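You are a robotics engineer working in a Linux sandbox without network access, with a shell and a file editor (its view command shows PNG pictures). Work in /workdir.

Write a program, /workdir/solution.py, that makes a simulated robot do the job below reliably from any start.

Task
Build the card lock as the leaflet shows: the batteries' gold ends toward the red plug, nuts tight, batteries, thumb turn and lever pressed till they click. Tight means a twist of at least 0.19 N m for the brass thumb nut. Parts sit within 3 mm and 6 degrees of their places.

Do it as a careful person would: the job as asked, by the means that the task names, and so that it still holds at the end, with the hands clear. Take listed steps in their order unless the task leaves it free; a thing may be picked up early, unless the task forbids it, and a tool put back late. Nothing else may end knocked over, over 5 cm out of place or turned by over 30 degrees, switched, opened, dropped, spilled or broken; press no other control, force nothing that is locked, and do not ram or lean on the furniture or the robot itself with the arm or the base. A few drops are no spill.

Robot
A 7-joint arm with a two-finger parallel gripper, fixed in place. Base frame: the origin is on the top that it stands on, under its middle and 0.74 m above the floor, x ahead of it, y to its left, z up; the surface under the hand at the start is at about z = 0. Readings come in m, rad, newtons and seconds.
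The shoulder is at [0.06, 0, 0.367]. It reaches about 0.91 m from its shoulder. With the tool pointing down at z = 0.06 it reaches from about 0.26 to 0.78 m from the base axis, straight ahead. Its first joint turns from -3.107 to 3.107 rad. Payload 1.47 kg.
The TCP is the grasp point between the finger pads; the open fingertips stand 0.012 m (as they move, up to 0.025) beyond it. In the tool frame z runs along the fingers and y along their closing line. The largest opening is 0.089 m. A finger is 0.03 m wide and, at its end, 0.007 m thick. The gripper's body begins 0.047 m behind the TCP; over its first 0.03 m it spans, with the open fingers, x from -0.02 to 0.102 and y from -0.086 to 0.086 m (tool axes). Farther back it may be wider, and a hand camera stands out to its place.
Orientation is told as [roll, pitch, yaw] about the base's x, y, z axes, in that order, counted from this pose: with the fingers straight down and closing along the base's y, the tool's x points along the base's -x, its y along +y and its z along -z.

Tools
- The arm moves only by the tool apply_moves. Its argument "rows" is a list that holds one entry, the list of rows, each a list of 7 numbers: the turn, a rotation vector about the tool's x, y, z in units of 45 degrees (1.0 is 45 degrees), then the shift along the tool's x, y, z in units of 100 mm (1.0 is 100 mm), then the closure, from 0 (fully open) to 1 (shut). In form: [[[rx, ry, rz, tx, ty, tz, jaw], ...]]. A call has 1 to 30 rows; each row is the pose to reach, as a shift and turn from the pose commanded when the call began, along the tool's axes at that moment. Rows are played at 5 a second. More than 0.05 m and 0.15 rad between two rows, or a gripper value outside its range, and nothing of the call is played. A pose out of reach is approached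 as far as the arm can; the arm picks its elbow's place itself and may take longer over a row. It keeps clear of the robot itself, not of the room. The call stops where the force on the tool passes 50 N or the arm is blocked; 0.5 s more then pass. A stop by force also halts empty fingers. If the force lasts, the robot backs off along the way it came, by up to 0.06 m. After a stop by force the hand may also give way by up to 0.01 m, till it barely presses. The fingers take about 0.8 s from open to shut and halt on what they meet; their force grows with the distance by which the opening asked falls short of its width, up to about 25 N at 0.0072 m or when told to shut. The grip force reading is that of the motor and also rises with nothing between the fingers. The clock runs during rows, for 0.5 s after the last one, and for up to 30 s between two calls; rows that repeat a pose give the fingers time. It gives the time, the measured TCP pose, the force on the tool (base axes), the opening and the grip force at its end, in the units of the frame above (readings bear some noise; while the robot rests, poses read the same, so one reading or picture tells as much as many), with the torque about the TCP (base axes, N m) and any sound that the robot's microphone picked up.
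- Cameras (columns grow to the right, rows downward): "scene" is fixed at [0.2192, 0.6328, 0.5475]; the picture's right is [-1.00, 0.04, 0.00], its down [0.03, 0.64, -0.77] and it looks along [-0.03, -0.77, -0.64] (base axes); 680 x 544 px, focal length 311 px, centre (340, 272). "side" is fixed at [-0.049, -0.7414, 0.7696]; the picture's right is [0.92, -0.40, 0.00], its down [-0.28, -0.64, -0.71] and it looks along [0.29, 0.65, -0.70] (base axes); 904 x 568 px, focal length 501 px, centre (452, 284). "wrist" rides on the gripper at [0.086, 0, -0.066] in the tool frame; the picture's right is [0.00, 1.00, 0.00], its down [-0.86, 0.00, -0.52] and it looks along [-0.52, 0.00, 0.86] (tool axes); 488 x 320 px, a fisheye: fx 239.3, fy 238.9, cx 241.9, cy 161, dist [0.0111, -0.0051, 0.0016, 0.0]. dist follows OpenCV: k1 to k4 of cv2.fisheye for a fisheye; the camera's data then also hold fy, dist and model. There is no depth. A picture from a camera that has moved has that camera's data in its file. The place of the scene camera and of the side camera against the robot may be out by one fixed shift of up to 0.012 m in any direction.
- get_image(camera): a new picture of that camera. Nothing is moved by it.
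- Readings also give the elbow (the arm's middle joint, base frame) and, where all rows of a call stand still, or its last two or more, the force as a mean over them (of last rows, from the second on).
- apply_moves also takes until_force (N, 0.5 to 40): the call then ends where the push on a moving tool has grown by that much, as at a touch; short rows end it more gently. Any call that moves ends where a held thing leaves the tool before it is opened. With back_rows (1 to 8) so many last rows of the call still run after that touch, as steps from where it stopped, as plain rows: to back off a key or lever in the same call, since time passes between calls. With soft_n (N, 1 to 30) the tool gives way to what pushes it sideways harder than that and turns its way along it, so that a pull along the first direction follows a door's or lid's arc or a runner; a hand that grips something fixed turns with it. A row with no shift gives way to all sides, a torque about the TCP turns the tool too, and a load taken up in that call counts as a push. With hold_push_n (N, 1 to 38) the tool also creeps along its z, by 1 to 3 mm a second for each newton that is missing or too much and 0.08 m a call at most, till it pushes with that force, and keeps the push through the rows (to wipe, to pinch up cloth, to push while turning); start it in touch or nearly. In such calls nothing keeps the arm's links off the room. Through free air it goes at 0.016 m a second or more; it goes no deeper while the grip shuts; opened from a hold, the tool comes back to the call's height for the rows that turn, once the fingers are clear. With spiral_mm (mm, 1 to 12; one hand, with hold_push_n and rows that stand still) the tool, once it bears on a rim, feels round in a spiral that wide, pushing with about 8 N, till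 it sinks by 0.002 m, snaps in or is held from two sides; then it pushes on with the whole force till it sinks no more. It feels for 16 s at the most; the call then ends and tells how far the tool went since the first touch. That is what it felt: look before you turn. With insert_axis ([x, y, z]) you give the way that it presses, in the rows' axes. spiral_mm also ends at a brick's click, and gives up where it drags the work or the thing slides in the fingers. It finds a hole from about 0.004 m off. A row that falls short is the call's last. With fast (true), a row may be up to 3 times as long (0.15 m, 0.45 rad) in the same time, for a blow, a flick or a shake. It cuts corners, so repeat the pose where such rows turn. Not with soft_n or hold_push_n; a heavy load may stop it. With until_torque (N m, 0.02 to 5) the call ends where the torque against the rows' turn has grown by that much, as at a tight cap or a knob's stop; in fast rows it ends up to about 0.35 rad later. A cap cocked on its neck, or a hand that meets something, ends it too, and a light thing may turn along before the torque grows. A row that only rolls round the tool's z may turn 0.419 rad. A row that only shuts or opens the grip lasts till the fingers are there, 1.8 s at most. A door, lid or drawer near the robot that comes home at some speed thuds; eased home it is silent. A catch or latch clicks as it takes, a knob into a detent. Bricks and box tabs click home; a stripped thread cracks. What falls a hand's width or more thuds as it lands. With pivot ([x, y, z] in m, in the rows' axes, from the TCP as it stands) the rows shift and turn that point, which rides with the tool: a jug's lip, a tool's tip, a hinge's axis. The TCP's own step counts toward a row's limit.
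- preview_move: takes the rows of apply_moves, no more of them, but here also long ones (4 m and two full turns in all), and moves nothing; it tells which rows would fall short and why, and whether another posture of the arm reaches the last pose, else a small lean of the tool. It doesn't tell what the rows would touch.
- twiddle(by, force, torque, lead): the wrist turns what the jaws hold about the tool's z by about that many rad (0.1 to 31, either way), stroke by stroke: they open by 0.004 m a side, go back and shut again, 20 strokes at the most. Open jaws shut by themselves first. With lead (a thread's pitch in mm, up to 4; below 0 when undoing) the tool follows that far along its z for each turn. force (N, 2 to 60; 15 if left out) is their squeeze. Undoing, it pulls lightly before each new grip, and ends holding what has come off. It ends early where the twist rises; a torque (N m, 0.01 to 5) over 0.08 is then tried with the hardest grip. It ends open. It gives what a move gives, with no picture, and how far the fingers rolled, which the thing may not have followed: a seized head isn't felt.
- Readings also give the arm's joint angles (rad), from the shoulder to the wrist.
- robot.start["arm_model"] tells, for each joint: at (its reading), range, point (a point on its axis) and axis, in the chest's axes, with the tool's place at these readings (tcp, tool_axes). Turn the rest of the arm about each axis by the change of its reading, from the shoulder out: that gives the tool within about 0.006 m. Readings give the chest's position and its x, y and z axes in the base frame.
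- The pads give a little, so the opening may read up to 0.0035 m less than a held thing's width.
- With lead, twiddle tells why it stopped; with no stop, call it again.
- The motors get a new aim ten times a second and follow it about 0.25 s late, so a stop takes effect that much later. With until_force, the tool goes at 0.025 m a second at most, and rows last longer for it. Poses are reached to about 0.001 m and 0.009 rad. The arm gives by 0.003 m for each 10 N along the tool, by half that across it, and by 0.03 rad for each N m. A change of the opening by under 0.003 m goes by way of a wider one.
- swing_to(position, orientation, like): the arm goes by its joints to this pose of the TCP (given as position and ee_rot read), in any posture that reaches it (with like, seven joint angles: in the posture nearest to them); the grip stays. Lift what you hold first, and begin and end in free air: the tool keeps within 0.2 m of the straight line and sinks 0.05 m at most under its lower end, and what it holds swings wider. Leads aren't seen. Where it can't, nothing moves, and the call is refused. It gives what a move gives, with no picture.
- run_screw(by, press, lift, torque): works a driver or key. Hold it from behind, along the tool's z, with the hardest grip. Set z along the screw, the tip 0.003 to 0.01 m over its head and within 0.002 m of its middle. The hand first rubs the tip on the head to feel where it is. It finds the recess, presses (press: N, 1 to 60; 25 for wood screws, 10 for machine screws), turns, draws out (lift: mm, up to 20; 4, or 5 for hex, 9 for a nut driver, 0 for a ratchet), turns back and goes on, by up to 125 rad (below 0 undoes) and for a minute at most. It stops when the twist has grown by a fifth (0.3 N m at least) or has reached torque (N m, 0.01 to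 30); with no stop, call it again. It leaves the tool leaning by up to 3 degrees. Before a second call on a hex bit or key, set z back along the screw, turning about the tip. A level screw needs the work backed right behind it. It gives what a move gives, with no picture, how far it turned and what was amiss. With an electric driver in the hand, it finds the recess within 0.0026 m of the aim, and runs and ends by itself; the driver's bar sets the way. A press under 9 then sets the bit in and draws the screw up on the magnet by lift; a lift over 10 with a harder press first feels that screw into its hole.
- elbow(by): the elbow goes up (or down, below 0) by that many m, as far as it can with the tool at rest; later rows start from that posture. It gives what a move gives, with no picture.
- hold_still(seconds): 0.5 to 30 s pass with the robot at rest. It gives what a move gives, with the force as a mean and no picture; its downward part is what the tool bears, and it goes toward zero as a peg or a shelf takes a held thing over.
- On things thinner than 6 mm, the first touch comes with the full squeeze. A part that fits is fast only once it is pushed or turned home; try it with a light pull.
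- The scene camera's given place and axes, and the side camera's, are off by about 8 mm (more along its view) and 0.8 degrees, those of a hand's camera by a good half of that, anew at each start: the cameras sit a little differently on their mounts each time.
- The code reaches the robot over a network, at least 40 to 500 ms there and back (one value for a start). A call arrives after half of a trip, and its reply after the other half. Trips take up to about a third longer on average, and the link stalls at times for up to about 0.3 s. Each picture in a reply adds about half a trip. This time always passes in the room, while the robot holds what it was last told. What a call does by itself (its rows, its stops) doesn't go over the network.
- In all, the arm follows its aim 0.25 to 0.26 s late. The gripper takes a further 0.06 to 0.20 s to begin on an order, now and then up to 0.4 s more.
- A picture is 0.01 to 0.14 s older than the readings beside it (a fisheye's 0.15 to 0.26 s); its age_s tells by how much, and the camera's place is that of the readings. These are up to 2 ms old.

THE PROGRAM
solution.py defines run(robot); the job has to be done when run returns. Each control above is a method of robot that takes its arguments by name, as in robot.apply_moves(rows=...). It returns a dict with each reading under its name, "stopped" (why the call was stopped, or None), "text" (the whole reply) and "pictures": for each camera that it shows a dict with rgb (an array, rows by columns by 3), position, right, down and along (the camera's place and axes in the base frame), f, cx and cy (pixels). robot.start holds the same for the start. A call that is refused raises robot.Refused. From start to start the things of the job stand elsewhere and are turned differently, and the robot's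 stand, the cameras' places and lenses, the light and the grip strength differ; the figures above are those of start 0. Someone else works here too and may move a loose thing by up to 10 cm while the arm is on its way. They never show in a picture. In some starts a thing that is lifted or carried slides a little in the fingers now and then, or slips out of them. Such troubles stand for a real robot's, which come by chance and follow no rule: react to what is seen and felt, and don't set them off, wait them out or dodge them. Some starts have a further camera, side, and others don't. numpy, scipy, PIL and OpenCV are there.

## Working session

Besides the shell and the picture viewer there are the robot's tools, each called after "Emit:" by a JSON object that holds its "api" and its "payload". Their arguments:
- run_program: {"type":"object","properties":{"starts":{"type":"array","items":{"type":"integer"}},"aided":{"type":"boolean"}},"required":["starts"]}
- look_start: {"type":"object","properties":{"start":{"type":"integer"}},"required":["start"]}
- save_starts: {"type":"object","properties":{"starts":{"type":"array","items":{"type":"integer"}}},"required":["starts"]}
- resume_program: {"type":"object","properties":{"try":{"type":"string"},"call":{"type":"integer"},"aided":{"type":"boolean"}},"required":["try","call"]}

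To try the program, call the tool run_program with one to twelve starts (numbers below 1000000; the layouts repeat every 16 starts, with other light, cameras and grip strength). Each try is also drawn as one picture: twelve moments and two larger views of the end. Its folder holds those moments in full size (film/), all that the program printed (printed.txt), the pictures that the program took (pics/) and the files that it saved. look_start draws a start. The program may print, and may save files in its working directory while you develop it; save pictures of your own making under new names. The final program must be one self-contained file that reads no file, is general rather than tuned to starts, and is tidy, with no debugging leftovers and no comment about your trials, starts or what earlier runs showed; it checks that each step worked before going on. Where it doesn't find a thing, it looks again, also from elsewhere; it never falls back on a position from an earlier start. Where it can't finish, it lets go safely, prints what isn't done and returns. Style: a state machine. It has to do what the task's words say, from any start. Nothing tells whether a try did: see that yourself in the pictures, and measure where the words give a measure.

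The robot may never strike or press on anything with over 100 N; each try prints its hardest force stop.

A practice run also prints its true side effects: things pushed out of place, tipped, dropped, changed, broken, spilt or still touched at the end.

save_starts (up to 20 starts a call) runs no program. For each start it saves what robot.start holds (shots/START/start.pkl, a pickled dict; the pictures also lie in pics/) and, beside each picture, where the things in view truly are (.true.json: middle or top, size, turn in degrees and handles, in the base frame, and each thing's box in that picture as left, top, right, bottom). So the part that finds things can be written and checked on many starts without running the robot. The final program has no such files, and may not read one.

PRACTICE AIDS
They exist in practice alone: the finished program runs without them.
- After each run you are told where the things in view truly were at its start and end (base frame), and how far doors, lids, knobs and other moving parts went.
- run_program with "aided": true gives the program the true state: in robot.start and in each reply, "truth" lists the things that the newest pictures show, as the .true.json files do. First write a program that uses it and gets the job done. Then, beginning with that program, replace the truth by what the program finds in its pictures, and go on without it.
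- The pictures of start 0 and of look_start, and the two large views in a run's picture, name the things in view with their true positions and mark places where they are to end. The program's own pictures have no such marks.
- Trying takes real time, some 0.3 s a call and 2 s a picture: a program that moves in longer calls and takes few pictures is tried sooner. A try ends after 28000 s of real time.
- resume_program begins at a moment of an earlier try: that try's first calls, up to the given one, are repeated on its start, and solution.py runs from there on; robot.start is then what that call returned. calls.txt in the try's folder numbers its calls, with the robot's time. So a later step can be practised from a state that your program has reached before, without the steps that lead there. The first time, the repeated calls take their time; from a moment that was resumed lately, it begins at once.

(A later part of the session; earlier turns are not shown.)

Emit:
{"api": "run_program", "payload": {"starts": [64,65,66,67,68,69,70,72,73,74,75,76], "aided": true}}

```text
start 64: the program ran to its end; ended at 1378 s after 669 calls; force stops 0; side effects: none; picture: runs/026_start64/film.png
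truly, at the start (base frame, m): square spindle middle [0.236, -0.31, 0.027], turned -90.0 degrees; brass cam middle [0.211, -0.373, 0.006], turned 2.0 degrees; motor unit middle [0.146, -0.501, 0.009], turned -99.0 degrees; reader board middle [0.28, 0.424, 0.007], turned 78.0 degrees; battery holder middle [0.198, 0.288, 0.009], turned 173.0 degrees; lock cover middle [0.419, -0.046, 0.014], turned -93.0 degrees; blue battery middle [0.479, 0.322, 0.007], turned 132.0 degrees; blue battery middle [0.44, 0.17, 0.007], turned -67.0 degrees; blue battery middle [0.084, 0.323, 0.007], turned -54.0 degrees; blue battery middle [0.187, 0.188, 0.007], turned 134.0 degrees; brass thumb nut middle [0.328, 0.155, 0.007], turned 45.0 degrees; brass thumb nut middle [0.152, -0.114, 0.007], turned -12.0 degrees; thumb turn middle [0.224, -0.471, 0.014], turned -150.0 degrees; lever handle middle [0.4, -0.387, 0.02], turned -128.0 degrees
truly, at the end (base frame, m): square spindle middle [0.276, -0.15, 0.07], turned -91.0 degrees; brass cam middle [0.276, -0.15, 0.064], turned -1.0 degrees; motor unit middle [0.276, -0.1, 0.056], turned -90.0 degrees; reader board middle [0.277, -0.058, 0.059], turned -90.0 degrees; battery holder middle [0.276, 0.024, 0.056], turned -90.0 degrees; lock cover middle [0.276, -0.049, 0.06], turned -90.0 degrees; blue battery middle [0.261, 0.052, 0.058], turned -90.0 degrees; blue battery middle [0.291, 0.052, 0.058], turned -90.0 degrees; blue battery middle [0.261, -0.003, 0.058], turned -90.0 degrees; blue battery middle [0.291, -0.003, 0.058], turned -91.0 degrees; brass thumb nut middle [0.276, 0.093, 0.081], turned 21.0 degrees; brass thumb nut middle [0.276, -0.193, 0.081], turned -46.0 degrees; thumb turn middle [0.276, -0.099, 0.088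], turned -90.0 degrees; lever handle middle [0.326, -0.149, 0.094], turned -90.0 degrees; leaflet middle [0.598, -0.005, 0.133], turned -90.0 degrees
motor unit 0.91 0.88 0.2 False
spindle 0.52 0.79 0.9 False
cam 0.77 0.79 0.4 False
reader board 0.74 0.85 0.2 False
battery holder 0.96 0.63 0.5 False
battery 0.80 0.58 0.9 True
battery 0.81 0.50 0.4 True
battery 0.84 0.57 0.8 True
Setback: no way to the battery
battery 0.84 0.63 0.1 True
cover 1.11 0.88 0.5 False
nut 0.75 0.84 0.2 False
nut 0.75 0.86 0.1 False
thumb turn 0.82 0.70 0.4 False
lever 0.83 0.86 1.0 True
The lock is built.

start 65: the program ran to its end; ended at 2103 s after 1048 calls; force stops 0; side effects: none; picture: runs/026_start65/film.png
truly, at the start (base frame, m): square spindle middle [0.236, -0.41, 0.027], turned -90.0 degrees; brass cam middle [0.44, -0.645, 0.006], turned -97.0 degrees; motor unit middle [0.176, -0.364, 0.009], turned -8.0 degrees; reader board middle [0.198, 0.358, 0.007], turned 165.0 degrees; battery holder middle [0.234, 0.226, 0.009], turned -71.0 degrees; lock cover middle [0.396, -0.162, 0.014], turned 87.0 degrees; blue battery middle [0.313, 0.246, 0.007], turned 64.0 degrees; blue battery middle [0.329, 0.148, 0.011], turned -17.0 degrees; blue battery middle [0.463, 0.169, 0.007], turned 83.0 degrees; blue battery middle [0.426, 0.259, 0.007], turned 89.0 degrees; brass thumb nut middle [0.488, 0.226, 0.007], turned 9.0 degrees; brass thumb nut middle [0.111, -0.541, 0.007], turned -128.0 degrees; thumb turn middle [0.235, -0.603, 0.014], turned -63.0 degrees; lever handle middle [0.391, -0.493, 0.02], turned 73.0 degrees; leaflet middle [0.567, -0.146, 0.133], turned -86.0 degrees
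truly, at the end (base frame, m): square spindle middle [0.274, -0.251, 0.07], turned -90.0 degrees; brass cam middle [0.275, -0.251, 0.064], turned -90.0 degrees; motor unit middle [0.276, -0.2, 0.056], turned 90.0 degrees; reader board middle [0.276, -0.158, 0.059], turned -90.0 degrees; battery holder middle [0.276, -0.077, 0.056], turned -90.0 degrees; lock cover middle [0.277, -0.151, 0.06], turned -90.0 degrees; blue battery middle [0.261, -0.049, 0.058], turned -89.0 degrees; blue battery middle [0.291, -0.104, 0.058], turned -90.0 degrees; blue battery middle [0.291, -0.049, 0.058], turned -90.0 degrees; blue battery middle [0.261, -0.104, 0.058], turned -90.0 degrees; brass thumb nut middle [0.276, -0.007, 0.081], turned -45.0 degrees; brass thumb nut middle [0.276, -0.293, 0.081], turned -144.0 degrees; thumb turn middle [0.277, -0.201, 0.088], turned -90.0 degrees; lever handle middle [0.318, -0.254, 0.063], turned -92.0 degrees
motor unit 0.89 0.85 0.4 False
spindle 0.36 0.71 2.6 False
Setback: a pose was out of reach
cam 0.71 0.84 1.0 False
reader board 0.75 0.64 0.9 False
battery holder 0.93 0.43 1.1 False
battery 0.79 0.56 1.3 True
battery 0.78 0.57 1.6 True
battery 0.78 0.52 1.0 True
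Setback: the part slipped out of the fingers
battery 0.77 0.48 0.7 True
cover 1.04 0.82 0.6 False
nut 0.66 0.77 0.2 False
nut 0.69 0.89 0.2 False
thumb turn 0.85 0.47 0.9 True
lever 0.35 0.27 1.6 False
Setback: the lever isn't on its seat
Setback: no grasp for the lever
Setback: no grasp for the lever
Setback: no grasp for the lever
Setback: no grasp for the lever
Setback: no grasp for the lever
Setback: no grasp for the lever
Setback: no grasp for the lever
Setback: no grasp for the lever
TIME CAP
Not done: lever

start 66: the program ran to its end; ended at 1051 s after 604 calls; force stops 0; side effects: none; picture: runs/026_start66/film.png
truly, at the start (base frame, m): square spindle middle [0.186, -0.46, 0.027], turned -90.0 degrees; brass cam middle [0.168, -0.547, 0.006], turned 172.0 degrees; motor unit middle [0.104, -0.462, 0.009], turned 103.0 degrees; reader board middle [0.069, 0.245, 0.007], turned 142.0 degrees; battery holder middle [0.179, 0.079, 0.009], turned -92.0 degrees; lock cover middle [0.383, -0.198, 0.014], turned -92.0 degrees; blue battery middle [0.226, 0.112, 0.007], turned 125.0 degrees; blue battery middle [0.372, 0.003, 0.007], turned -157.0 degrees; blue battery middle [0.151, -0.058, 0.007], turned -126.0 degrees; blue battery middle [0.436, 0.107, 0.007], turned -61.0 degrees; brass thumb nut middle [0.222, 0.257, 0.007], turned -37.0 degrees; brass thumb nut middle [0.363, -0.5, 0.007], turned -143.0 degrees; thumb turn middle [0.133, -0.361, 0.014], turned 74.0 degrees; lever handle middle [0.47, -0.57, 0.02], turned -100.0 degrees; leaflet middle [0.538, -0.215, 0.133], turned -90.0 degrees
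truly, at the end (base frame, m): square spindle middle [0.226, -0.3, 0.07], turned -90.0 degrees; brass cam middle [0.226, -0.3, 0.064], turned -180.0 degrees; motor unit middle [0.229, -0.251, 0.056], turned 90.0 degrees; reader board middle [0.226, -0.208, 0.059], turned -90.0 degrees; battery holder middle [0.226, -0.126, 0.056], turned -90.0 degrees; lock cover middle [0.383, -0.198, 0.014], turned -92.0 degrees; blue battery middle [0.241, -0.099, 0.058], turned -90.0 degrees; blue battery middle [0.211, -0.098, 0.058], turned -90.0 degrees; blue battery middle [0.151, -0.058, 0.007], turned -126.0 degrees; blue battery middle [0.211, -0.153, 0.058], turned -90.0 degrees; brass thumb nut middle [0.222, 0.257, 0.007], turned -37.0 degrees; brass thumb nut middle [0.363, -0.5, 0.007], turned -143.0 degrees; thumb turn middle [0.133, -0.361, 0.014], turned 74.0 degrees; lever handle middle [0.47, -0.57, 0.02], turned -100.0 degrees; leaflet middle [0.538, -0.215, 0.133], turned -90.0 degrees
motor unit 0.93 0.89 2.3 False
spindle 0.22 0.83 0.7 False
cam 0.78 0.72 0.5 False
reader board 0.76 0.84 0.7 False
Setback: the part slipped out of the fingers
battery holder 0.97 0.60 0.5 False
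battery 0.81 0.54 0.2 True
Setback: no grasp for the battery
Setback: no grasp for the battery
battery 0.81 0.56 0.3 True
battery 0.84 0.53 0.5 True
Setback: no grasp for the battery
Setback: no grasp for the battery
Setback: no grasp for the battery
Setback: no grasp for the battery
Setback: no grasp for the battery
Setback: no grasp for the battery
Setback: no grasp for the battery
Setback: no grasp for the battery
Setback: no grasp for the battery
Not done: battery, cover, nut, nut, thumb turn, lever

start 67: the program ran to its end; ended at 2116 s after 986 calls; force stops 0; side effects: none; picture: runs/026_start67/film.png
truly, at the start (base frame, m): square spindle middle [0.236, -0.46, 0.027], turned -90.0 degrees; brass cam middle [0.078, -0.255, 0.006], turned -167.0 degrees; motor unit middle [0.373, -0.617, 0.009], turned 157.0 degrees; reader board middle [0.466, 0.139, 0.007], turned -113.0 degrees; battery holder middle [0.201, 0.065, 0.009], turned -63.0 degrees; lock cover middle [0.429, -0.218, 0.014], turned -89.0 degrees; blue battery middle [0.425, 0.3, 0.007], turned -115.0 degrees; blue battery middle [0.316, 0.264, 0.007], turned -76.0 degrees; blue battery middle [0.166, 0.203, 0.007], turned -68.0 degrees; blue battery middle [0.288, 0.326, 0.007], turned -140.0 degrees; brass thumb nut middle [0.367, 0.229, 0.007], turned 53.0 degrees; brass thumb nut middle [0.132, -0.39, 0.007], turned 144.0 degrees; thumb turn middle [0.272, -0.601, 0.014], turned -159.0 degrees; lever handle middle [0.346, -0.439, 0.02], turned 17.0 degrees; leaflet middle [0.597, -0.222, 0.133], turned -89.0 degrees
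truly, at the end (base frame, m): square spindle middle [0.276, -0.3, 0.07], turned -90.0 degrees; brass cam middle [0.277, -0.3, 0.064], turned -179.0 degrees; motor unit middle [0.273, -0.251, 0.056], turned 92.0 degrees; reader board middle [0.276, -0.208, 0.059], turned -90.0 degrees; battery holder middle [0.276, -0.126, 0.056], turned -90.0 degrees; lock cover middle [0.276, -0.2, 0.061], turned -90.0 degrees; blue battery middle [0.291, -0.098, 0.058], turned -91.0 degrees; blue battery middle [0.261, -0.098, 0.058], turned -91.0 degrees; blue battery middle [0.261, -0.153, 0.058], turned -91.0 degrees; brass thumb nut middle [0.276, -0.344, 0.081], turned 116.0 degrees; brass thumb nut middle [0.276, -0.057, 0.081], turned -141.0 degrees; thumb turn middle [0.272, -0.601, 0.014], turned -159.0 degrees; lever handle middle [0.346, -0.439, 0.02], turned 17.0 degrees; leaflet middle [0.602, -0.209, 0.133], turned -89.0 degrees
Setback: the part slipped out of the fingers
Setback: the part slipped out of the fingers
motor unit 0.92 0.83 2.5 False
spindle 0.57 0.84 1.1 False
cam 0.81 0.70 0.7 False
reader board 0.53 0.85 1.1 False
battery holder 0.85 0.70 0.3 False
battery 0.80 0.60 0.6 True
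battery 0.80 0.55 0.5 True
battery 0.83 0.59 0.7 True
battery 0.84 0.59 0.6 True
cover 1.09 0.87 1.3 False
Setback: the part slipped out of the fingers
nut 0.73 0.86 0.6 False
Setback: the part slipped out of the fingers
Setback: the nut doesn't get tight
TIME CAP
Not done: nut, thumb turn, lever

start 68: the program ran to its end; ended at 435 s after 224 calls; force stops 0; side effects: none; picture: runs/026_start68/film.png
truly, at the start (base frame, m): square spindle middle [0.236, -0.41, 0.027], turned -90.0 degrees; brass cam middle [0.083, -0.329, 0.006], turned -32.0 degrees; motor unit middle [0.232, -0.577, 0.009], turned -25.0 degrees; reader board middle [0.482, 0.227, 0.007], turned -174.0 degrees; battery holder middle [0.19, 0.06, 0.009], turned 64.0 degrees; lock cover middle [0.395, -0.167, 0.014], turned -93.0 degrees; blue battery middle [0.39, 0.021, 0.007], turned 1.0 degrees; blue battery middle [0.207, 0.225, 0.007], turned 110.0 degrees; blue battery middle [0.509, 0.105, 0.007], turned -132.0 degrees; blue battery middle [0.238, 0.381, 0.007], turned 14.0 degrees; brass thumb nut middle [0.514, 0.162, 0.007], turned -91.0 degrees; brass thumb nut middle [0.318, -0.444, 0.007], turned 51.0 degrees; thumb turn middle [0.104, -0.462, 0.014], turned -60.0 degrees; lever handle middle [0.416, -0.519, 0.02], turned 24.0 degrees; leaflet middle [0.584, -0.154, 0.133], turned -89.0 degrees
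truly, at the end (base frame, m): square spindle middle [0.276, -0.251, 0.07], turned -89.0 degrees; brass cam middle [0.276, -0.251, 0.064], turned 2.0 degrees; motor unit middle [0.276, -0.201, 0.056], turned 90.0 degrees; reader board middle [0.277, -0.158, 0.059], turned -90.0 degrees; battery holder middle [0.19, 0.06, 0.009], turned 64.0 degrees; lock cover middle [0.395, -0.167, 0.014], turned -93.0 degrees; blue battery middle [0.39, 0.021, 0.007], turned 1.0 degrees; blue battery middle [0.207, 0.225, 0.007], turned 110.0 degrees; blue battery middle [0.509, 0.105, 0.007], turned -132.0 degrees; blue battery middle [0.238, 0.381, 0.007], turned 14.0 degrees; brass thumb nut middle [0.514, 0.162, 0.007], turned -91.0 degrees; brass thumb nut middle [0.318, -0.444, 0.007], turned 51.0 degrees; thumb turn middle [0.104, -0.462, 0.014], turned -60.0 degrees; lever handle middle [0.416, -0.519, 0.02], turned 24.0 degrees
motor unit 0.91 0.93 0.5 False
spindle 0.20 0.89 0.6 False
cam 0.74 0.79 0.8 False
reader board 0.51 0.84 0.6 False
Setback: no grasp for the battery holder
Setback: no grasp for the battery holder
Setback: no grasp for the battery holder
Setback: no grasp for the battery holder
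Setback: no grasp for the battery holder
Setback: no grasp for the battery holder
Setback: no grasp for the battery holder
Setback: no grasp for the battery holder
Setback: no grasp for the battery holder
Setback: no grasp for the battery holder
Setback: no grasp for the battery holder
Setback: no grasp for the battery holder
Not done: battery holder, battery, battery, battery, battery, cover, nut, nut, thumb turn, lever

start 69: the program ran to its end; ended at 828 s after 485 calls; force stops 0; side effects: none; picture: runs/026_start69/film.png
truly, at the start (base frame, m): square spindle middle [0.236, -0.36, 0.027], turned -90.0 degrees; brass cam middle [0.504, -0.398, 0.006], turned 23.0 degrees; motor unit middle [0.088, -0.524, 0.009], turned -66.0 degrees; reader board middle [0.507, 0.335, 0.007], turned 168.0 degrees; battery holder middle [0.238, 0.31, 0.009], turned 96.0 degrees; lock cover middle [0.407, -0.137, 0.014], turned 81.0 degrees; blue battery middle [0.243, 0.144, 0.007], turned -22.0 degrees; blue battery middle [0.151, 0.237, 0.007], turned 137.0 degrees; blue battery middle [0.465, 0.225, 0.007], turned -124.0 degrees; blue battery middle [0.162, -0.129, 0.007], turned 29.0 degrees; brass thumb nut middle [0.425, 0.096, 0.007], turned 128.0 degrees; brass thumb nut middle [0.348, -0.615, 0.007], turned -97.0 degrees; thumb turn middle [0.099, -0.261, 0.014], turned -66.0 degrees; lever handle middle [0.219, -0.444, 0.02], turned -74.0 degrees; leaflet middle [0.587, -0.069, 0.133], turned -90.0 degrees
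truly, at the end (base frame, m): square spindle middle [0.276, -0.2, 0.07], turned -90.0 degrees; brass cam middle [0.277, -0.2, 0.064], turned -1.0 degrees; motor unit middle [0.276, -0.151, 0.056], turned -90.0 degrees; reader board middle [0.276, -0.108, 0.059], turned -90.0 degrees; battery holder middle [0.335, 0.401, 0.009], turned 96.0 degrees; lock cover middle [0.407, -0.137, 0.014], turned 81.0 degrees; blue battery middle [0.243, 0.144, 0.007], turned -22.0 degrees; blue battery middle [0.151, 0.237, 0.007], turned 137.0 degrees; blue battery middle [0.465, 0.225, 0.007], turned -124.0 degrees; blue battery middle [0.162, -0.129, 0.007], turned 29.0 degrees; brass thumb nut middle [0.425, 0.096, 0.007], turned 128.0 degrees; brass thumb nut middle [0.348, -0.615, 0.007], turned -97.0 degrees; thumb turn middle [0.099, -0.261, 0.014], turned -66.0 degrees; lever handle middle [0.219, -0.444, 0.02], turned -74.0 degrees
motor unit 0.91 0.92 0.9 False
spindle 0.57 0.75 1.2 False
Setback: the part slipped out of the fingers
cam 0.70 0.78 0.9 False
reader board 0.52 0.84 0.7 False
Setback: the battery holder can't be fitted as it is held
Setback: the battery holder can't be fitted as it is held
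Setback: the battery holder can't be fitted as it is held
Setback: the battery holder can't be fitted as it is held
Setback: the battery holder can't be fitted as it is held
Setback: the battery holder can't be fitted as it is held
Setback: the battery holder can't be fitted as it is held
Setback: the battery holder can't be fitted as it is held
Setback: the battery holder can't be fitted as it is held
Setback: the battery holder can't be fitted as it is held
Setback: the battery holder can't be fitted as it is held
Not done: battery holder, battery, battery, battery, battery, cover, nut, nut, thumb turn, lever

start 70: the program ran to its end; ended at 1389 s after 673 calls; force stops 1, the hardest at 50 N; side effects: none; picture: runs/026_start70/film.png
truly, at the start (base frame, m): square spindle middle [0.236, -0.41, 0.027], turned -90.0 degrees; brass cam middle [0.312, -0.37, 0.006], turned -63.0 degrees; motor unit middle [0.298, -0.474, 0.009], turned 107.0 degrees; reader board middle [0.385, 0.348, 0.007], turned 52.0 degrees; battery holder middle [0.183, 0.053, 0.009], turned 81.0 degrees; lock cover middle [0.386, -0.16, 0.014], turned -94.0 degrees; blue battery middle [0.505, 0.046, 0.007], turned -5.0 degrees; blue battery middle [0.446, 0.144, 0.007], turned 76.0 degrees; blue battery middle [0.183, 0.288, 0.007], turned 74.0 degrees; blue battery middle [0.272, 0.218, 0.007], turned 20.0 degrees; brass thumb nut middle [0.479, 0.275, 0.007], turned 113.0 degrees; brass thumb nut middle [0.135, -0.246, 0.007], turned -100.0 degrees; thumb turn middle [0.437, -0.555, 0.014], turned -101.0 degrees; lever handle middle [0.065, -0.35, 0.02], turned 22.0 degrees; leaflet middle [0.578, -0.245, 0.133], turned -86.0 degrees
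truly, at the end (base frame, m): square spindle middle [0.276, -0.25, 0.07], turned -90.0 degrees; brass cam middle [0.276, -0.251, 0.064], turned -90.0 degrees; motor unit middle [0.277, -0.2, 0.056], turned 90.0 degrees; reader board middle [0.275, -0.159, 0.059], turned -90.0 degrees; battery holder middle [0.276, -0.076, 0.056], turned -90.0 degrees; lock cover middle [0.275, -0.15, 0.06], turned -90.0 degrees; blue battery middle [0.291, -0.049, 0.058], turned -89.0 degrees; blue battery middle [0.261, -0.049, 0.058], turned -91.0 degrees; blue battery middle [0.261, -0.103, 0.058], turned -90.0 degrees; blue battery middle [0.291, -0.103, 0.058], turned -91.0 degrees; brass thumb nut middle [0.276, -0.007, 0.081], turned 70.0 degrees; brass thumb nut middle [0.276, -0.293, 0.081], turned -112.0 degrees; thumb turn middle [0.275, -0.2, 0.088], turned -90.0 degrees; lever handle middle [0.325, -0.25, 0.094], turned -90.0 degrees; leaflet middle [0.584, -0.263, 0.133], turned -87.0 degrees
motor unit 0.93 0.87 0.5 False
spindle 0.24 0.82 0.6 False
cam 0.74 0.81 0.5 False
reader board 0.74 0.86 0.4 False
battery holder 0.97 0.62 0.6 False
battery 0.81 0.57 0.3 True
battery 0.81 0.54 1.4 True
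battery 0.80 0.49 1.4 True
battery 0.80 0.62 0.7 True
cover 1.09 0.91 0.9 False
nut 0.78 0.82 0.8 False
nut 0.75 0.83 0.1 False
thumb turn 0.85 0.54 0.6 False
lever 0.79 0.66 0.7 True
The lock is built.

start 72: the program ran to its end; ended at 1515 s after 685 calls; force stops 1, the hardest at 50 N; side effects: none; picture: runs/026_start72/film.png
truly, at the start (base frame, m): square spindle middle [0.236, -0.51, 0.027], turned -90.0 degrees; brass cam middle [0.32, -0.563, 0.006], turned -78.0 degrees; motor unit middle [0.098, -0.387, 0.009], turned 136.0 degrees; reader board middle [0.449, 0.047, 0.007], turned 145.0 degrees; battery holder middle [0.253, 0.074, 0.009], turned -72.0 degrees; lock cover middle [0.385, -0.311, 0.014], turned -85.0 degrees; blue battery middle [0.438, 0.241, 0.007], turned -74.0 degrees; blue battery middle [0.355, -0.098, 0.007], turned -86.0 degrees; blue battery middle [0.13, 0.258, 0.007], turned -13.0 degrees; blue battery middle [0.343, 0.235, 0.007], turned -180.0 degrees; brass thumb nut middle [0.354, 0.166, 0.007], turned -47.0 degrees; brass thumb nut middle [0.225, -0.65, 0.007], turned -106.0 degrees; thumb turn middle [0.423, -0.551, 0.014], turned 34.0 degrees; lever handle middle [0.407, -0.636, 0.02], turned 89.0 degrees
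truly, at the end (base frame, m): square spindle middle [0.275, -0.35, 0.07], turned -90.0 degrees; brass cam middle [0.275, -0.351, 0.064], turned -90.0 degrees; motor unit middle [0.276, -0.3, 0.056], turned 90.0 degrees; reader board middle [0.275, -0.259, 0.059], turned -90.0 degrees; battery holder middle [0.276, -0.176, 0.056], turned -90.0 degrees; lock cover middle [0.275, -0.25, 0.06], turned -90.0 degrees; blue battery middle [0.261, -0.149, 0.058], turned -91.0 degrees; blue battery middle [0.261, -0.203, 0.058], turned -91.0 degrees; blue battery middle [0.291, -0.149, 0.058], turned -91.0 degrees; brass thumb nut middle [0.276, -0.107, 0.081], turned -129.0 degrees; brass thumb nut middle [0.276, -0.393, 0.081], turned -126.0 degrees; thumb turn middle [0.275, -0.3, 0.088], turned 90.0 degrees; lever handle middle [0.325, -0.35, 0.094], turned -90.0 degrees; leaflet middle [0.589, -0.245, 0.133], turned -90.0 degrees
motor unit 0.89 0.92 0.4 False
spindle 0.59 0.73 1.5 False
cam 0.73 0.85 0.3 False
reader board 0.75 0.88 0.7 False
battery holder 1.01 0.65 0.9 False
battery 0.82 0.56 0.4 True
battery 0.80 0.63 0.6 True
battery 0.81 0.56 0.9 True
battery 0.82 0.61 1.1 True
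cover 1.10 0.81 1.1 False
nut 0.77 0.77 0.2 False
nut 0.79 0.87 0.3 False
thumb turn 0.84 0.60 0.2 False
lever 0.83 0.82 1.1 True
The lock is built.

start 73: the program ran to its end; ended at 1494 s after 843 calls; force stops 1, the hardest at 50 N; side effects: none; picture: runs/026_start73/film.png
truly, at the start (base frame, m): square spindle middle [0.186, -0.41, 0.027], turned -90.0 degrees; brass cam middle [0.442, -0.449, 0.006], turned 93.0 degrees; motor unit middle [0.112, -0.643, 0.009], turned 83.0 degrees; reader board middle [0.215, 0.331, 0.007], turned -92.0 degrees; battery holder middle [0.179, 0.166, 0.009], turned 110.0 degrees; lock cover middle [0.358, -0.189, 0.014], turned -79.0 degrees; blue battery middle [0.394, 0.103, 0.007], turned -165.0 degrees; blue battery middle [0.385, 0.159, 0.007], turned -121.0 degrees; blue battery middle [0.326, 0.029, 0.007], turned -35.0 degrees; blue battery middle [0.308, 0.268, 0.007], turned 79.0 degrees; brass thumb nut middle [0.476, 0.101, 0.007], turned -169.0 degrees; brass thumb nut middle [0.342, -0.496, 0.007], turned -135.0 degrees; thumb turn middle [0.412, -0.511, 0.014], turned -73.0 degrees; lever handle middle [0.107, -0.546, 0.02], turned 78.0 degrees; leaflet middle [0.53, -0.15, 0.133], turned -90.0 degrees
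truly, at the end (base frame, m): square spindle middle [0.226, -0.25, 0.07], turned -90.0 degrees; brass cam middle [0.225, -0.249, 0.064], turned 90.0 degrees; motor unit middle [0.225, -0.199, 0.056], turned 89.0 degrees; battery holder middle [0.226, -0.076, 0.056], turned -90.0 degrees; lock cover middle [0.226, -0.149, 0.06], turned -90.0 degrees; blue battery middle [0.211, -0.048, 0.058], turned -89.0 degrees; blue battery middle [0.211, -0.103, 0.058], turned -90.0 degrees; blue battery middle [0.241, -0.103, 0.058], turned -90.0 degrees; blue battery middle [0.241, -0.048, 0.058], turned -90.0 degrees; brass thumb nut middle [0.226, -0.007, 0.081], turned 87.0 degrees; brass thumb nut middle [0.226, -0.293, 0.081], turned -8.0 degrees; thumb turn middle [0.226, -0.199, 0.088], turned -90.0 degrees; lever handle middle [0.277, -0.249, 0.094], turned -90.0 degrees; leaflet middle [0.536, -0.15, 0.133], turned -92.0 degrees
motor unit 0.90 0.91 1.1 False
spindle 0.57 0.75 0.1 False
cam 0.73 0.73 0.9 False
reader board 0.58 0.86 1.0 False
battery holder 0.95 0.61 0.9 False
battery 0.80 0.56 0.6 True
battery 0.80 0.62 1.0 True
battery 0.83 0.58 0.7 True
battery 0.80 0.53 1.0 True
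cover 1.06 0.86 1.9 False
Setback: a pose was out of reach
nut 0.70 0.82 0.5 False
nut 0.76 0.83 0.5 False
thumb turn 0.86 0.53 0.9 False
lever 0.84 0.81 0.6 True
The lock is built.

start 74: the program ran to its end; ended at 1331 s after 669 calls; force stops 0; side effects: none; picture: runs/026_start74/film.png
truly, at the start (base frame, m): square spindle middle [0.236, -0.41, 0.027], turned -90.0 degrees; brass cam middle [0.247, -0.571, 0.006], turned 95.0 degrees; motor unit middle [0.404, -0.529, 0.009], turned -42.0 degrees; reader board middle [0.21, 0.309, 0.007], turned 114.0 degrees; battery holder middle [0.163, 0.142, 0.009], turned -90.0 degrees; lock cover middle [0.413, -0.147, 0.014], turned 94.0 degrees; blue battery middle [0.343, 0.285, 0.007], turned -123.0 degrees; blue battery middle [0.215, 0.391, 0.007], turned 166.0 degrees; blue battery middle [0.399, 0.138, 0.01], turned -44.0 degrees; blue battery middle [0.447, 0.074, 0.007], turned 15.0 degrees; brass thumb nut middle [0.519, 0.1, 0.007], turned -104.0 degrees; brass thumb nut middle [0.376, -0.349, 0.007], turned -45.0 degrees; thumb turn middle [0.096, -0.261, 0.014], turned 2.0 degrees; lever handle middle [0.27, -0.488, 0.02], turned -60.0 degrees; leaflet middle [0.588, -0.178, 0.133], turned -88.0 degrees
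truly, at the end (base frame, m): square spindle middle [0.276, -0.25, 0.07], turned -90.0 degrees; brass cam middle [0.276, -0.25, 0.064], turned 90.0 degrees; motor unit middle [0.276, -0.2, 0.056], turned -90.0 degrees; reader board middle [0.277, -0.158, 0.059], turned -90.0 degrees; battery holder middle [0.276, -0.076, 0.056], turned -90.0 degrees; lock cover middle [0.276, -0.15, 0.06], turned -90.0 degrees; blue battery middle [0.291, -0.048, 0.058], turned -90.0 degrees; blue battery middle [0.261, -0.048, 0.058], turned -90.0 degrees; blue battery middle [0.291, -0.103, 0.058], turned -91.0 degrees; blue battery middle [0.261, -0.103, 0.058], turned -90.0 degrees; brass thumb nut middle [0.276, -0.293, 0.081], turned 172.0 degrees; brass thumb nut middle [0.276, -0.007, 0.081], turned -37.0 degrees; thumb turn middle [0.276, -0.2, 0.088], turned 90.0 degrees; lever handle middle [0.326, -0.25, 0.094], turned -90.0 degrees; leaflet middle [0.588, -0.178, 0.133], turned -88.0 degrees
motor unit 0.91 0.83 0.5 False
spindle 0.59 0.73 1.6 False
cam 0.77 0.64 1.0 False
reader board 0.76 0.73 0.8 False
battery holder 0.98 0.61 0.4 False
battery 0.80 0.58 0.4 True
battery 0.79 0.54 0.6 True
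battery 0.80 0.48 0.6 True
battery 0.79 0.54 1.6 True
cover 1.06 0.88 0.8 False
nut 0.77 0.82 0.2 False
nut 0.72 0.87 0.8 False
thumb turn 0.85 0.62 0.4 True
lever 0.79 0.76 0.5 True
The lock is built.

start 75: the program ran to its end; ended at 1443 s after 725 calls; force stops 0; side effects: none; picture: runs/026_start75/film.png
truly, at the start (base frame, m): square spindle middle [0.236, -0.11, 0.027], turned -90.0 degrees; brass cam middle [0.386, -0.004, 0.006], turned -147.0 degrees; motor unit middle [0.384, -0.242, 0.009], turned -32.0 degrees; reader board middle [0.216, 0.403, 0.007], turned 147.0 degrees; battery holder middle [0.194, 0.618, 0.009], turned -96.0 degrees; lock cover middle [0.384, 0.197, 0.014], turned -87.0 degrees; blue battery middle [0.281, 0.593, 0.007], turned -16.0 degrees; blue battery middle [0.467, 0.526, 0.007], turned 40.0 degrees; blue battery middle [0.574, 0.34, 0.007], turned 108.0 degrees; blue battery middle [0.354, 0.499, 0.011], turned 121.0 degrees; brass thumb nut middle [0.04, 0.494, 0.007], turned -4.0 degrees; brass thumb nut middle [0.175, -0.027, 0.007], turned -66.0 degrees; thumb turn middle [0.345, -0.1, 0.014], turned 18.0 degrees; lever handle middle [0.502, -0.218, 0.02], turned -101.0 degrees
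truly, at the end (base frame, m): square spindle middle [0.276, 0.05, 0.07], turned -90.0 degrees; brass cam middle [0.277, 0.05, 0.064], turned -90.0 degrees; motor unit middle [0.276, 0.1, 0.056], turned 90.0 degrees; reader board middle [0.275, 0.141, 0.059], turned -90.0 degrees; battery holder middle [0.276, 0.224, 0.056], turned -90.0 degrees; lock cover middle [0.275, 0.151, 0.06], turned -90.0 degrees; blue battery middle [0.261, 0.251, 0.058], turned -90.0 degrees; blue battery middle [0.291, 0.251, 0.058], turned -90.0 degrees; blue battery middle [0.261, 0.197, 0.058], turned -90.0 degrees; blue battery middle [0.291, 0.197, 0.058], turned -90.0 degrees; brass thumb nut middle [0.276, 0.293, 0.081], turned -90.0 degrees; brass thumb nut middle [0.276, 0.007, 0.081], turned -52.0 degrees; thumb turn middle [0.275, 0.101, 0.088], turned 90.0 degrees; lever handle middle [0.326, 0.051, 0.094], turned -90.0 degrees; leaflet middle [0.548, 0.066, 0.133], turned -89.0 degrees
motor unit 0.90 0.90 0.4 False
spindle 0.66 0.90 0.2 False
cam 0.71 0.81 1.1 False
Setback: the part slipped out of the fingers
reader board 0.59 0.81 0.7 False
battery holder 0.98 0.67 0.9 False
battery 0.81 0.56 0.7 True
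battery 0.81 0.56 0.9 True
Setback: the part slipped out of the fingers
battery 0.80 0.54 0.8 True
battery 0.80 0.56 0.9 True
cover 1.10 0.95 0.4 False
nut 0.72 0.85 0.4 False
nut 0.77 0.79 0.2 False
thumb turn 0.84 0.56 0.6 False
lever 0.86 0.79 1.6 True
The lock is built.

start 76: the program ran to its end; ended at 1436 s after 718 calls; force stops 0; side effects: none; picture: runs/026_start76/film.png
truly, at the start (base frame, m): square spindle middle [0.018, -0.315, 0.027], turned -135.0 degrees; brass cam middle [-0.211, -0.364, 0.006], turned -88.0 degrees; motor unit middle [0.143, -0.446, 0.009], turned 103.0 degrees; reader board middle [0.338, 0.185, 0.007], turned -89.0 degrees; battery holder middle [0.407, 0.037, 0.009], turned 7.0 degrees; lock cover middle [0.272, -0.275, 0.014], turned 42.0 degrees; blue battery middle [0.603, -0.103, 0.007], turned -164.0 degrees; blue battery middle [0.547, -0.055, 0.007], turned -152.0 degrees; blue battery middle [0.68, -0.081, 0.007], turned 119.0 degrees; blue battery middle [0.593, 0.107, 0.007], turned -8.0 degrees; brass thumb nut middle [0.498, 0.1, 0.007], turned 135.0 degrees; brass thumb nut middle [-0.006, -0.169, 0.007], turned -115.0 degrees; thumb turn middle [0.036, -0.443, 0.014], turned -84.0 degrees; lever handle middle [0.067, -0.578, 0.02], turned 10.0 degrees
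truly, at the end (base frame, m): square spindle middle [0.16, -0.23, 0.07], turned -135.0 degrees; brass cam middle [0.16, -0.23, 0.064], turned -44.0 degrees; motor unit middle [0.195, -0.196, 0.056], turned 45.0 degrees; battery holder middle [0.283, -0.107, 0.056], turned -135.0 degrees; lock cover middle [0.231, -0.16, 0.06], turned -135.0 degrees; blue battery middle [0.274, -0.137, 0.058], turned -135.0 degrees; blue battery middle [0.292, -0.078, 0.058], turned -135.0 degrees; blue battery middle [0.253, -0.116, 0.058], turned -135.0 degrees; blue battery middle [0.313, -0.099, 0.058], turned -134.0 degrees; brass thumb nut middle [0.332, -0.059, 0.081], turned 100.0 degrees; brass thumb nut middle [0.129, -0.261, 0.081], turned -53.0 degrees; thumb turn middle [0.195, -0.195, 0.088], turned -135.0 degrees; lever handle middle [0.196, -0.267, 0.094], turned -135.0 degrees; leaflet middle [0.444, -0.351, 0.133], turned -131.0 degrees
Setback: the part slipped out of the fingers
solution.py:959: RuntimeWarning: divide by zero encountered in log
  for thing in sorted(offers, key=lambda thing: -thing.trust - 0.25 * np.log(thing.area)):
motor unit 0.90 0.92 0.3 False
spindle 0.40 0.78 0.7 False
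cam 0.78 0.69 0.4 False
reader board 0.74 0.87 0.4 False
battery holder 0.87 0.60 0.6 False
battery 0.77 0.51 0.5 True
battery 0.78 0.56 0.6 True
battery 0.83 0.56 0.6 True
battery 0.82 0.59 0.3 True
Setback: the part slipped out of the fingers
cover 1.12 0.97 0.8 False
nut 0.75 0.85 0.8 False
nut 0.76 0.91 0.5 False
thumb turn 0.81 0.69 0.9 True
lever 0.73 0.69 0.2 True
The lock is built.
```

```bash
cd /workdir/runs
grep -B3 LIES 026*/log.txt | grep -v '^--' | grep -v SETBACK | cut -c1-170 | grep -v ' recover '| sed 's/the held thing left.*//; s/log.txt//'
```

```text
026_start66/-    #296 t518 z83.7 F[0. 0. 0.] w0.1 d[-482.6  -91.6    8.4] r[  -2.    1. -810.] stopped in row 4: 
026_start66/:    LIES battery holder tcp [-474.  -92.   84.] at [-476.  -92.    9.] tilt 0 [0.0, 0.017]
026_start67/-    #233 t426 z134.4 F[0. 0. 1.] w0.0 d[214.2  85.9  58.6] r[-32.  -9. 574.] 
026_start67/:    LIES motor unit tcp [264.  87. 134.] at [321. 101.   9.] tilt 0 [0.0, 0.018]
026_start67/-    #278 t495 z55.2 F[-1. -1.  1.] w0.0 d[271.8 101.6 -21.2] r[  1.  -7. 733.] stopped in row 2: 
026_start67/:    LIES motor unit tcp [322. 102.  55.] at [323.  99.   9.] tilt 0 [0.0, 0.018]
026_start67/-    #807 t1328 z88.0 F[ 0. -0. -0.] w0.1 d[-136.7  266.1  -14.2] r[  0.  -0. 803.] 
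026_start67/:    LIES nut tcp [-427.   92.   88.] at [-477.  102.    7.] tilt 180 [0.0, 0.014]
026_start67/-    #900 t1617 z132.1 F[-0.  1.  1.] w0.0 d[ 0.7 -1.1 29.9] r[ 3.  4. -3.] 
026_start67/:    LIES nut tcp [143.  -2. 132.] at [-14. 156.   7.] tilt 180 [0.0, 0.014]
026_start69/-    #143 t262 z87.1 F[ 1.  0. -0.] w0.0 d[ 226.7 -197.6    1.9] r[ -4.  -7. 413.] 
026_start69/:    LIES cam tcp [297. 227.  87.] at [298. 227.   6.] tilt 0 [0.0, 0.011]
026_start75/-    #165 t269 z173.7 F[2. 1. 0.] w0.0 d[-182.9  -36.8   88.5] r[  -6.   11. -842.] 
026_start75/:    LIES reader board tcp [-175.  -37.  174.] at [-315.   14.    7.] tilt 0 [0.0, 0.014]
026_start76/-    #75 t138 z89.9 F[ 0.  0. -0.] w0.0 stopped in row 4: 
026_start76/:    LIES motor unit tcp [266. 140.  90.] at [282. 128.   9.] tilt 0 [0.0, 0.018]
026_start76/-    #483 t797 z51.3 F[ 0. -0. -0.] w0.0 d[ 97.8  95.5 -29.2] r[   0.   -0. 3091.] stopped in row 4: 
026_start76/:    LIES cover tcp [ 50. 110.  51.] at [ 53. 124.  14.] tilt 0 [0.0, 0.027]
```

```bash
cd /workdir/runs; for s in 64 70 74; do echo == $s; sed -n '/ insert thumb/,/ verify thumb/p' 026_start$s/log.txt | cut -c1-150; done
```

```text
== 64
#609 insert thumb turn t1294 r1056
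    #610 t1296 z136.4 F[-0.  0. -1.] w10.7 d[ 0.4  0.1 20.3] r[ 2.  2. -1.]  
    #611 t1297 z132.1 F[ 0.  0. -1.] w10.7 d[ 0.7  0.  16. ] r[-3. -7. -1.]  
    #612 t1300 z116.5 F[0. 0. 1.] w10.7 d[0.6 0.  0.4] r[ 2. -0. -0.] TOUCH {'heard': 'snap'}
#612 release thumb turn t1300 r1060
    #613 t1302 z116.4 F[-1.  1.  1.] w10.7 d[0.7 0.  0.3] r[ 2. -2. -0.] TOUCH 
    #614 t1303 z116.7 F[-0. -1. -0.] w17.0 d[-0.7 -0.2  0.6] r[ 2. -2. -0.]  {'heard': 'pop'}
    #615 t1304 z126.2 F[ 1. -0. -0.] w17.0  
    #616 t1306 z166.6 F[ 0. -0. -0.] w17.0  
#616 press thumb turn t1306 r1063
    #617 t1307 z166.5 F[-1.  1.  0.] w0.2  
    #618 t1309 z150.4 F[-1.  0.  0.] w0.2  
    #619 t1313 z126.6 F[ 0. -1.  0.] w0.2 TOUCH 
    #620 t1316 z126.5 F[-1.  1.  3.] w0.2 TOUCH 
    #621 t1317 z169.6 F[ 0. -0.  0.] w0.2  
    #622 t1319 z169.5 F[ 0.  0. -0.] w50.1  
#622 verify thumb turn t1319 r1070
== 70
#612 insert thumb turn t1298 r1117
    #613 t1300 z136.2 F[-0. -1. -0.] w10.8 d[-0.6  0.4 20.5] r[-2.  0. -2.]  
    #614 t1301 z131.6 F[ 0.  0. -1.] w10.8 d[ 0.4 -0.1 15.9] r[-2. -2. -1.]  
    #615 t1304 z116.3 F[-1.  0.  0.] w10.8 d[0.1 0.1 0.6] r[2. 0. 0.] TOUCH {'heard': 'snap'}
#615 release thumb turn t1304 r1121
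    #616 t1307 z116.2 F[-1. -0.  0.] w10.8 d[0.1 0.1 0.5] r[2. 0. 0.] TOUCH 
    #617 t1308 z116.2 F[-0.  0.  1.] w17.0 d[0.1 0.1 0.5] r[2. 0. 0.]  {'heard': 'pop'}
    #618 t1309 z125.9 F[ 0. -0. -0.] w17.0  
    #619 t1311 z166.8 F[ 1. -0.  0.] w17.0  
#619 press thumb turn t1311 r1124
    #620 t1312 z166.4 F[-1. -0.  0.] w0.0  
    #621 t1314 z150.4 F[ 0.  0. -0.] w0.0  
    #622 t1318 z126.5 F[-0. -0.  1.] w0.0 TOUCH 
    #623 t1321 z126.5 F[0. 0. 0.] w0.0 TOUCH 
    #624 t1323 z170.9 F[ 0. -1. -1.] w0.0  
    #625 t1324 z170.8 F[ 0. -0. -1.] w49.8  
#625 verify thumb turn t1324 r1132
== 74
#617 insert thumb turn t1263 r1076
    #618 t1265 z135.7 F[-1.  0.  0.] w10.9 d[ 0.   0.1 20.2] r[-0.  0. -0.]  
    #619 t1266 z131.5 F[-0.  0.  0.] w10.9 d[ 0.   0.1 16. ] r[-0.  0. -0.]  
    #620 t1269 z115.9 F[-1.  0. -2.] w10.9 d[ 0.  -0.1  0.4] r[-4.  0. -0.] TOUCH {'heard': 'snap'}
#620 release thumb turn t1269 r1080
    #621 t1271 z115.9 F[-2.  1.  1.] w10.9 d[ 0.  -0.1  0.4] r[-4.  0. -0.] TOUCH 
    #622 t1273 z115.9 F[-0. -0. -0.] w16.6 d[ 0.  -0.1  0.4] r[-4.  0. -0.]  
    #623 t1274 z126.3 F[ 0. -1.  1.] w16.6  
    #624 t1276 z165.8 F[-1. -0. -1.] w16.6  
#624 verify thumb turn t1276 r1084
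```

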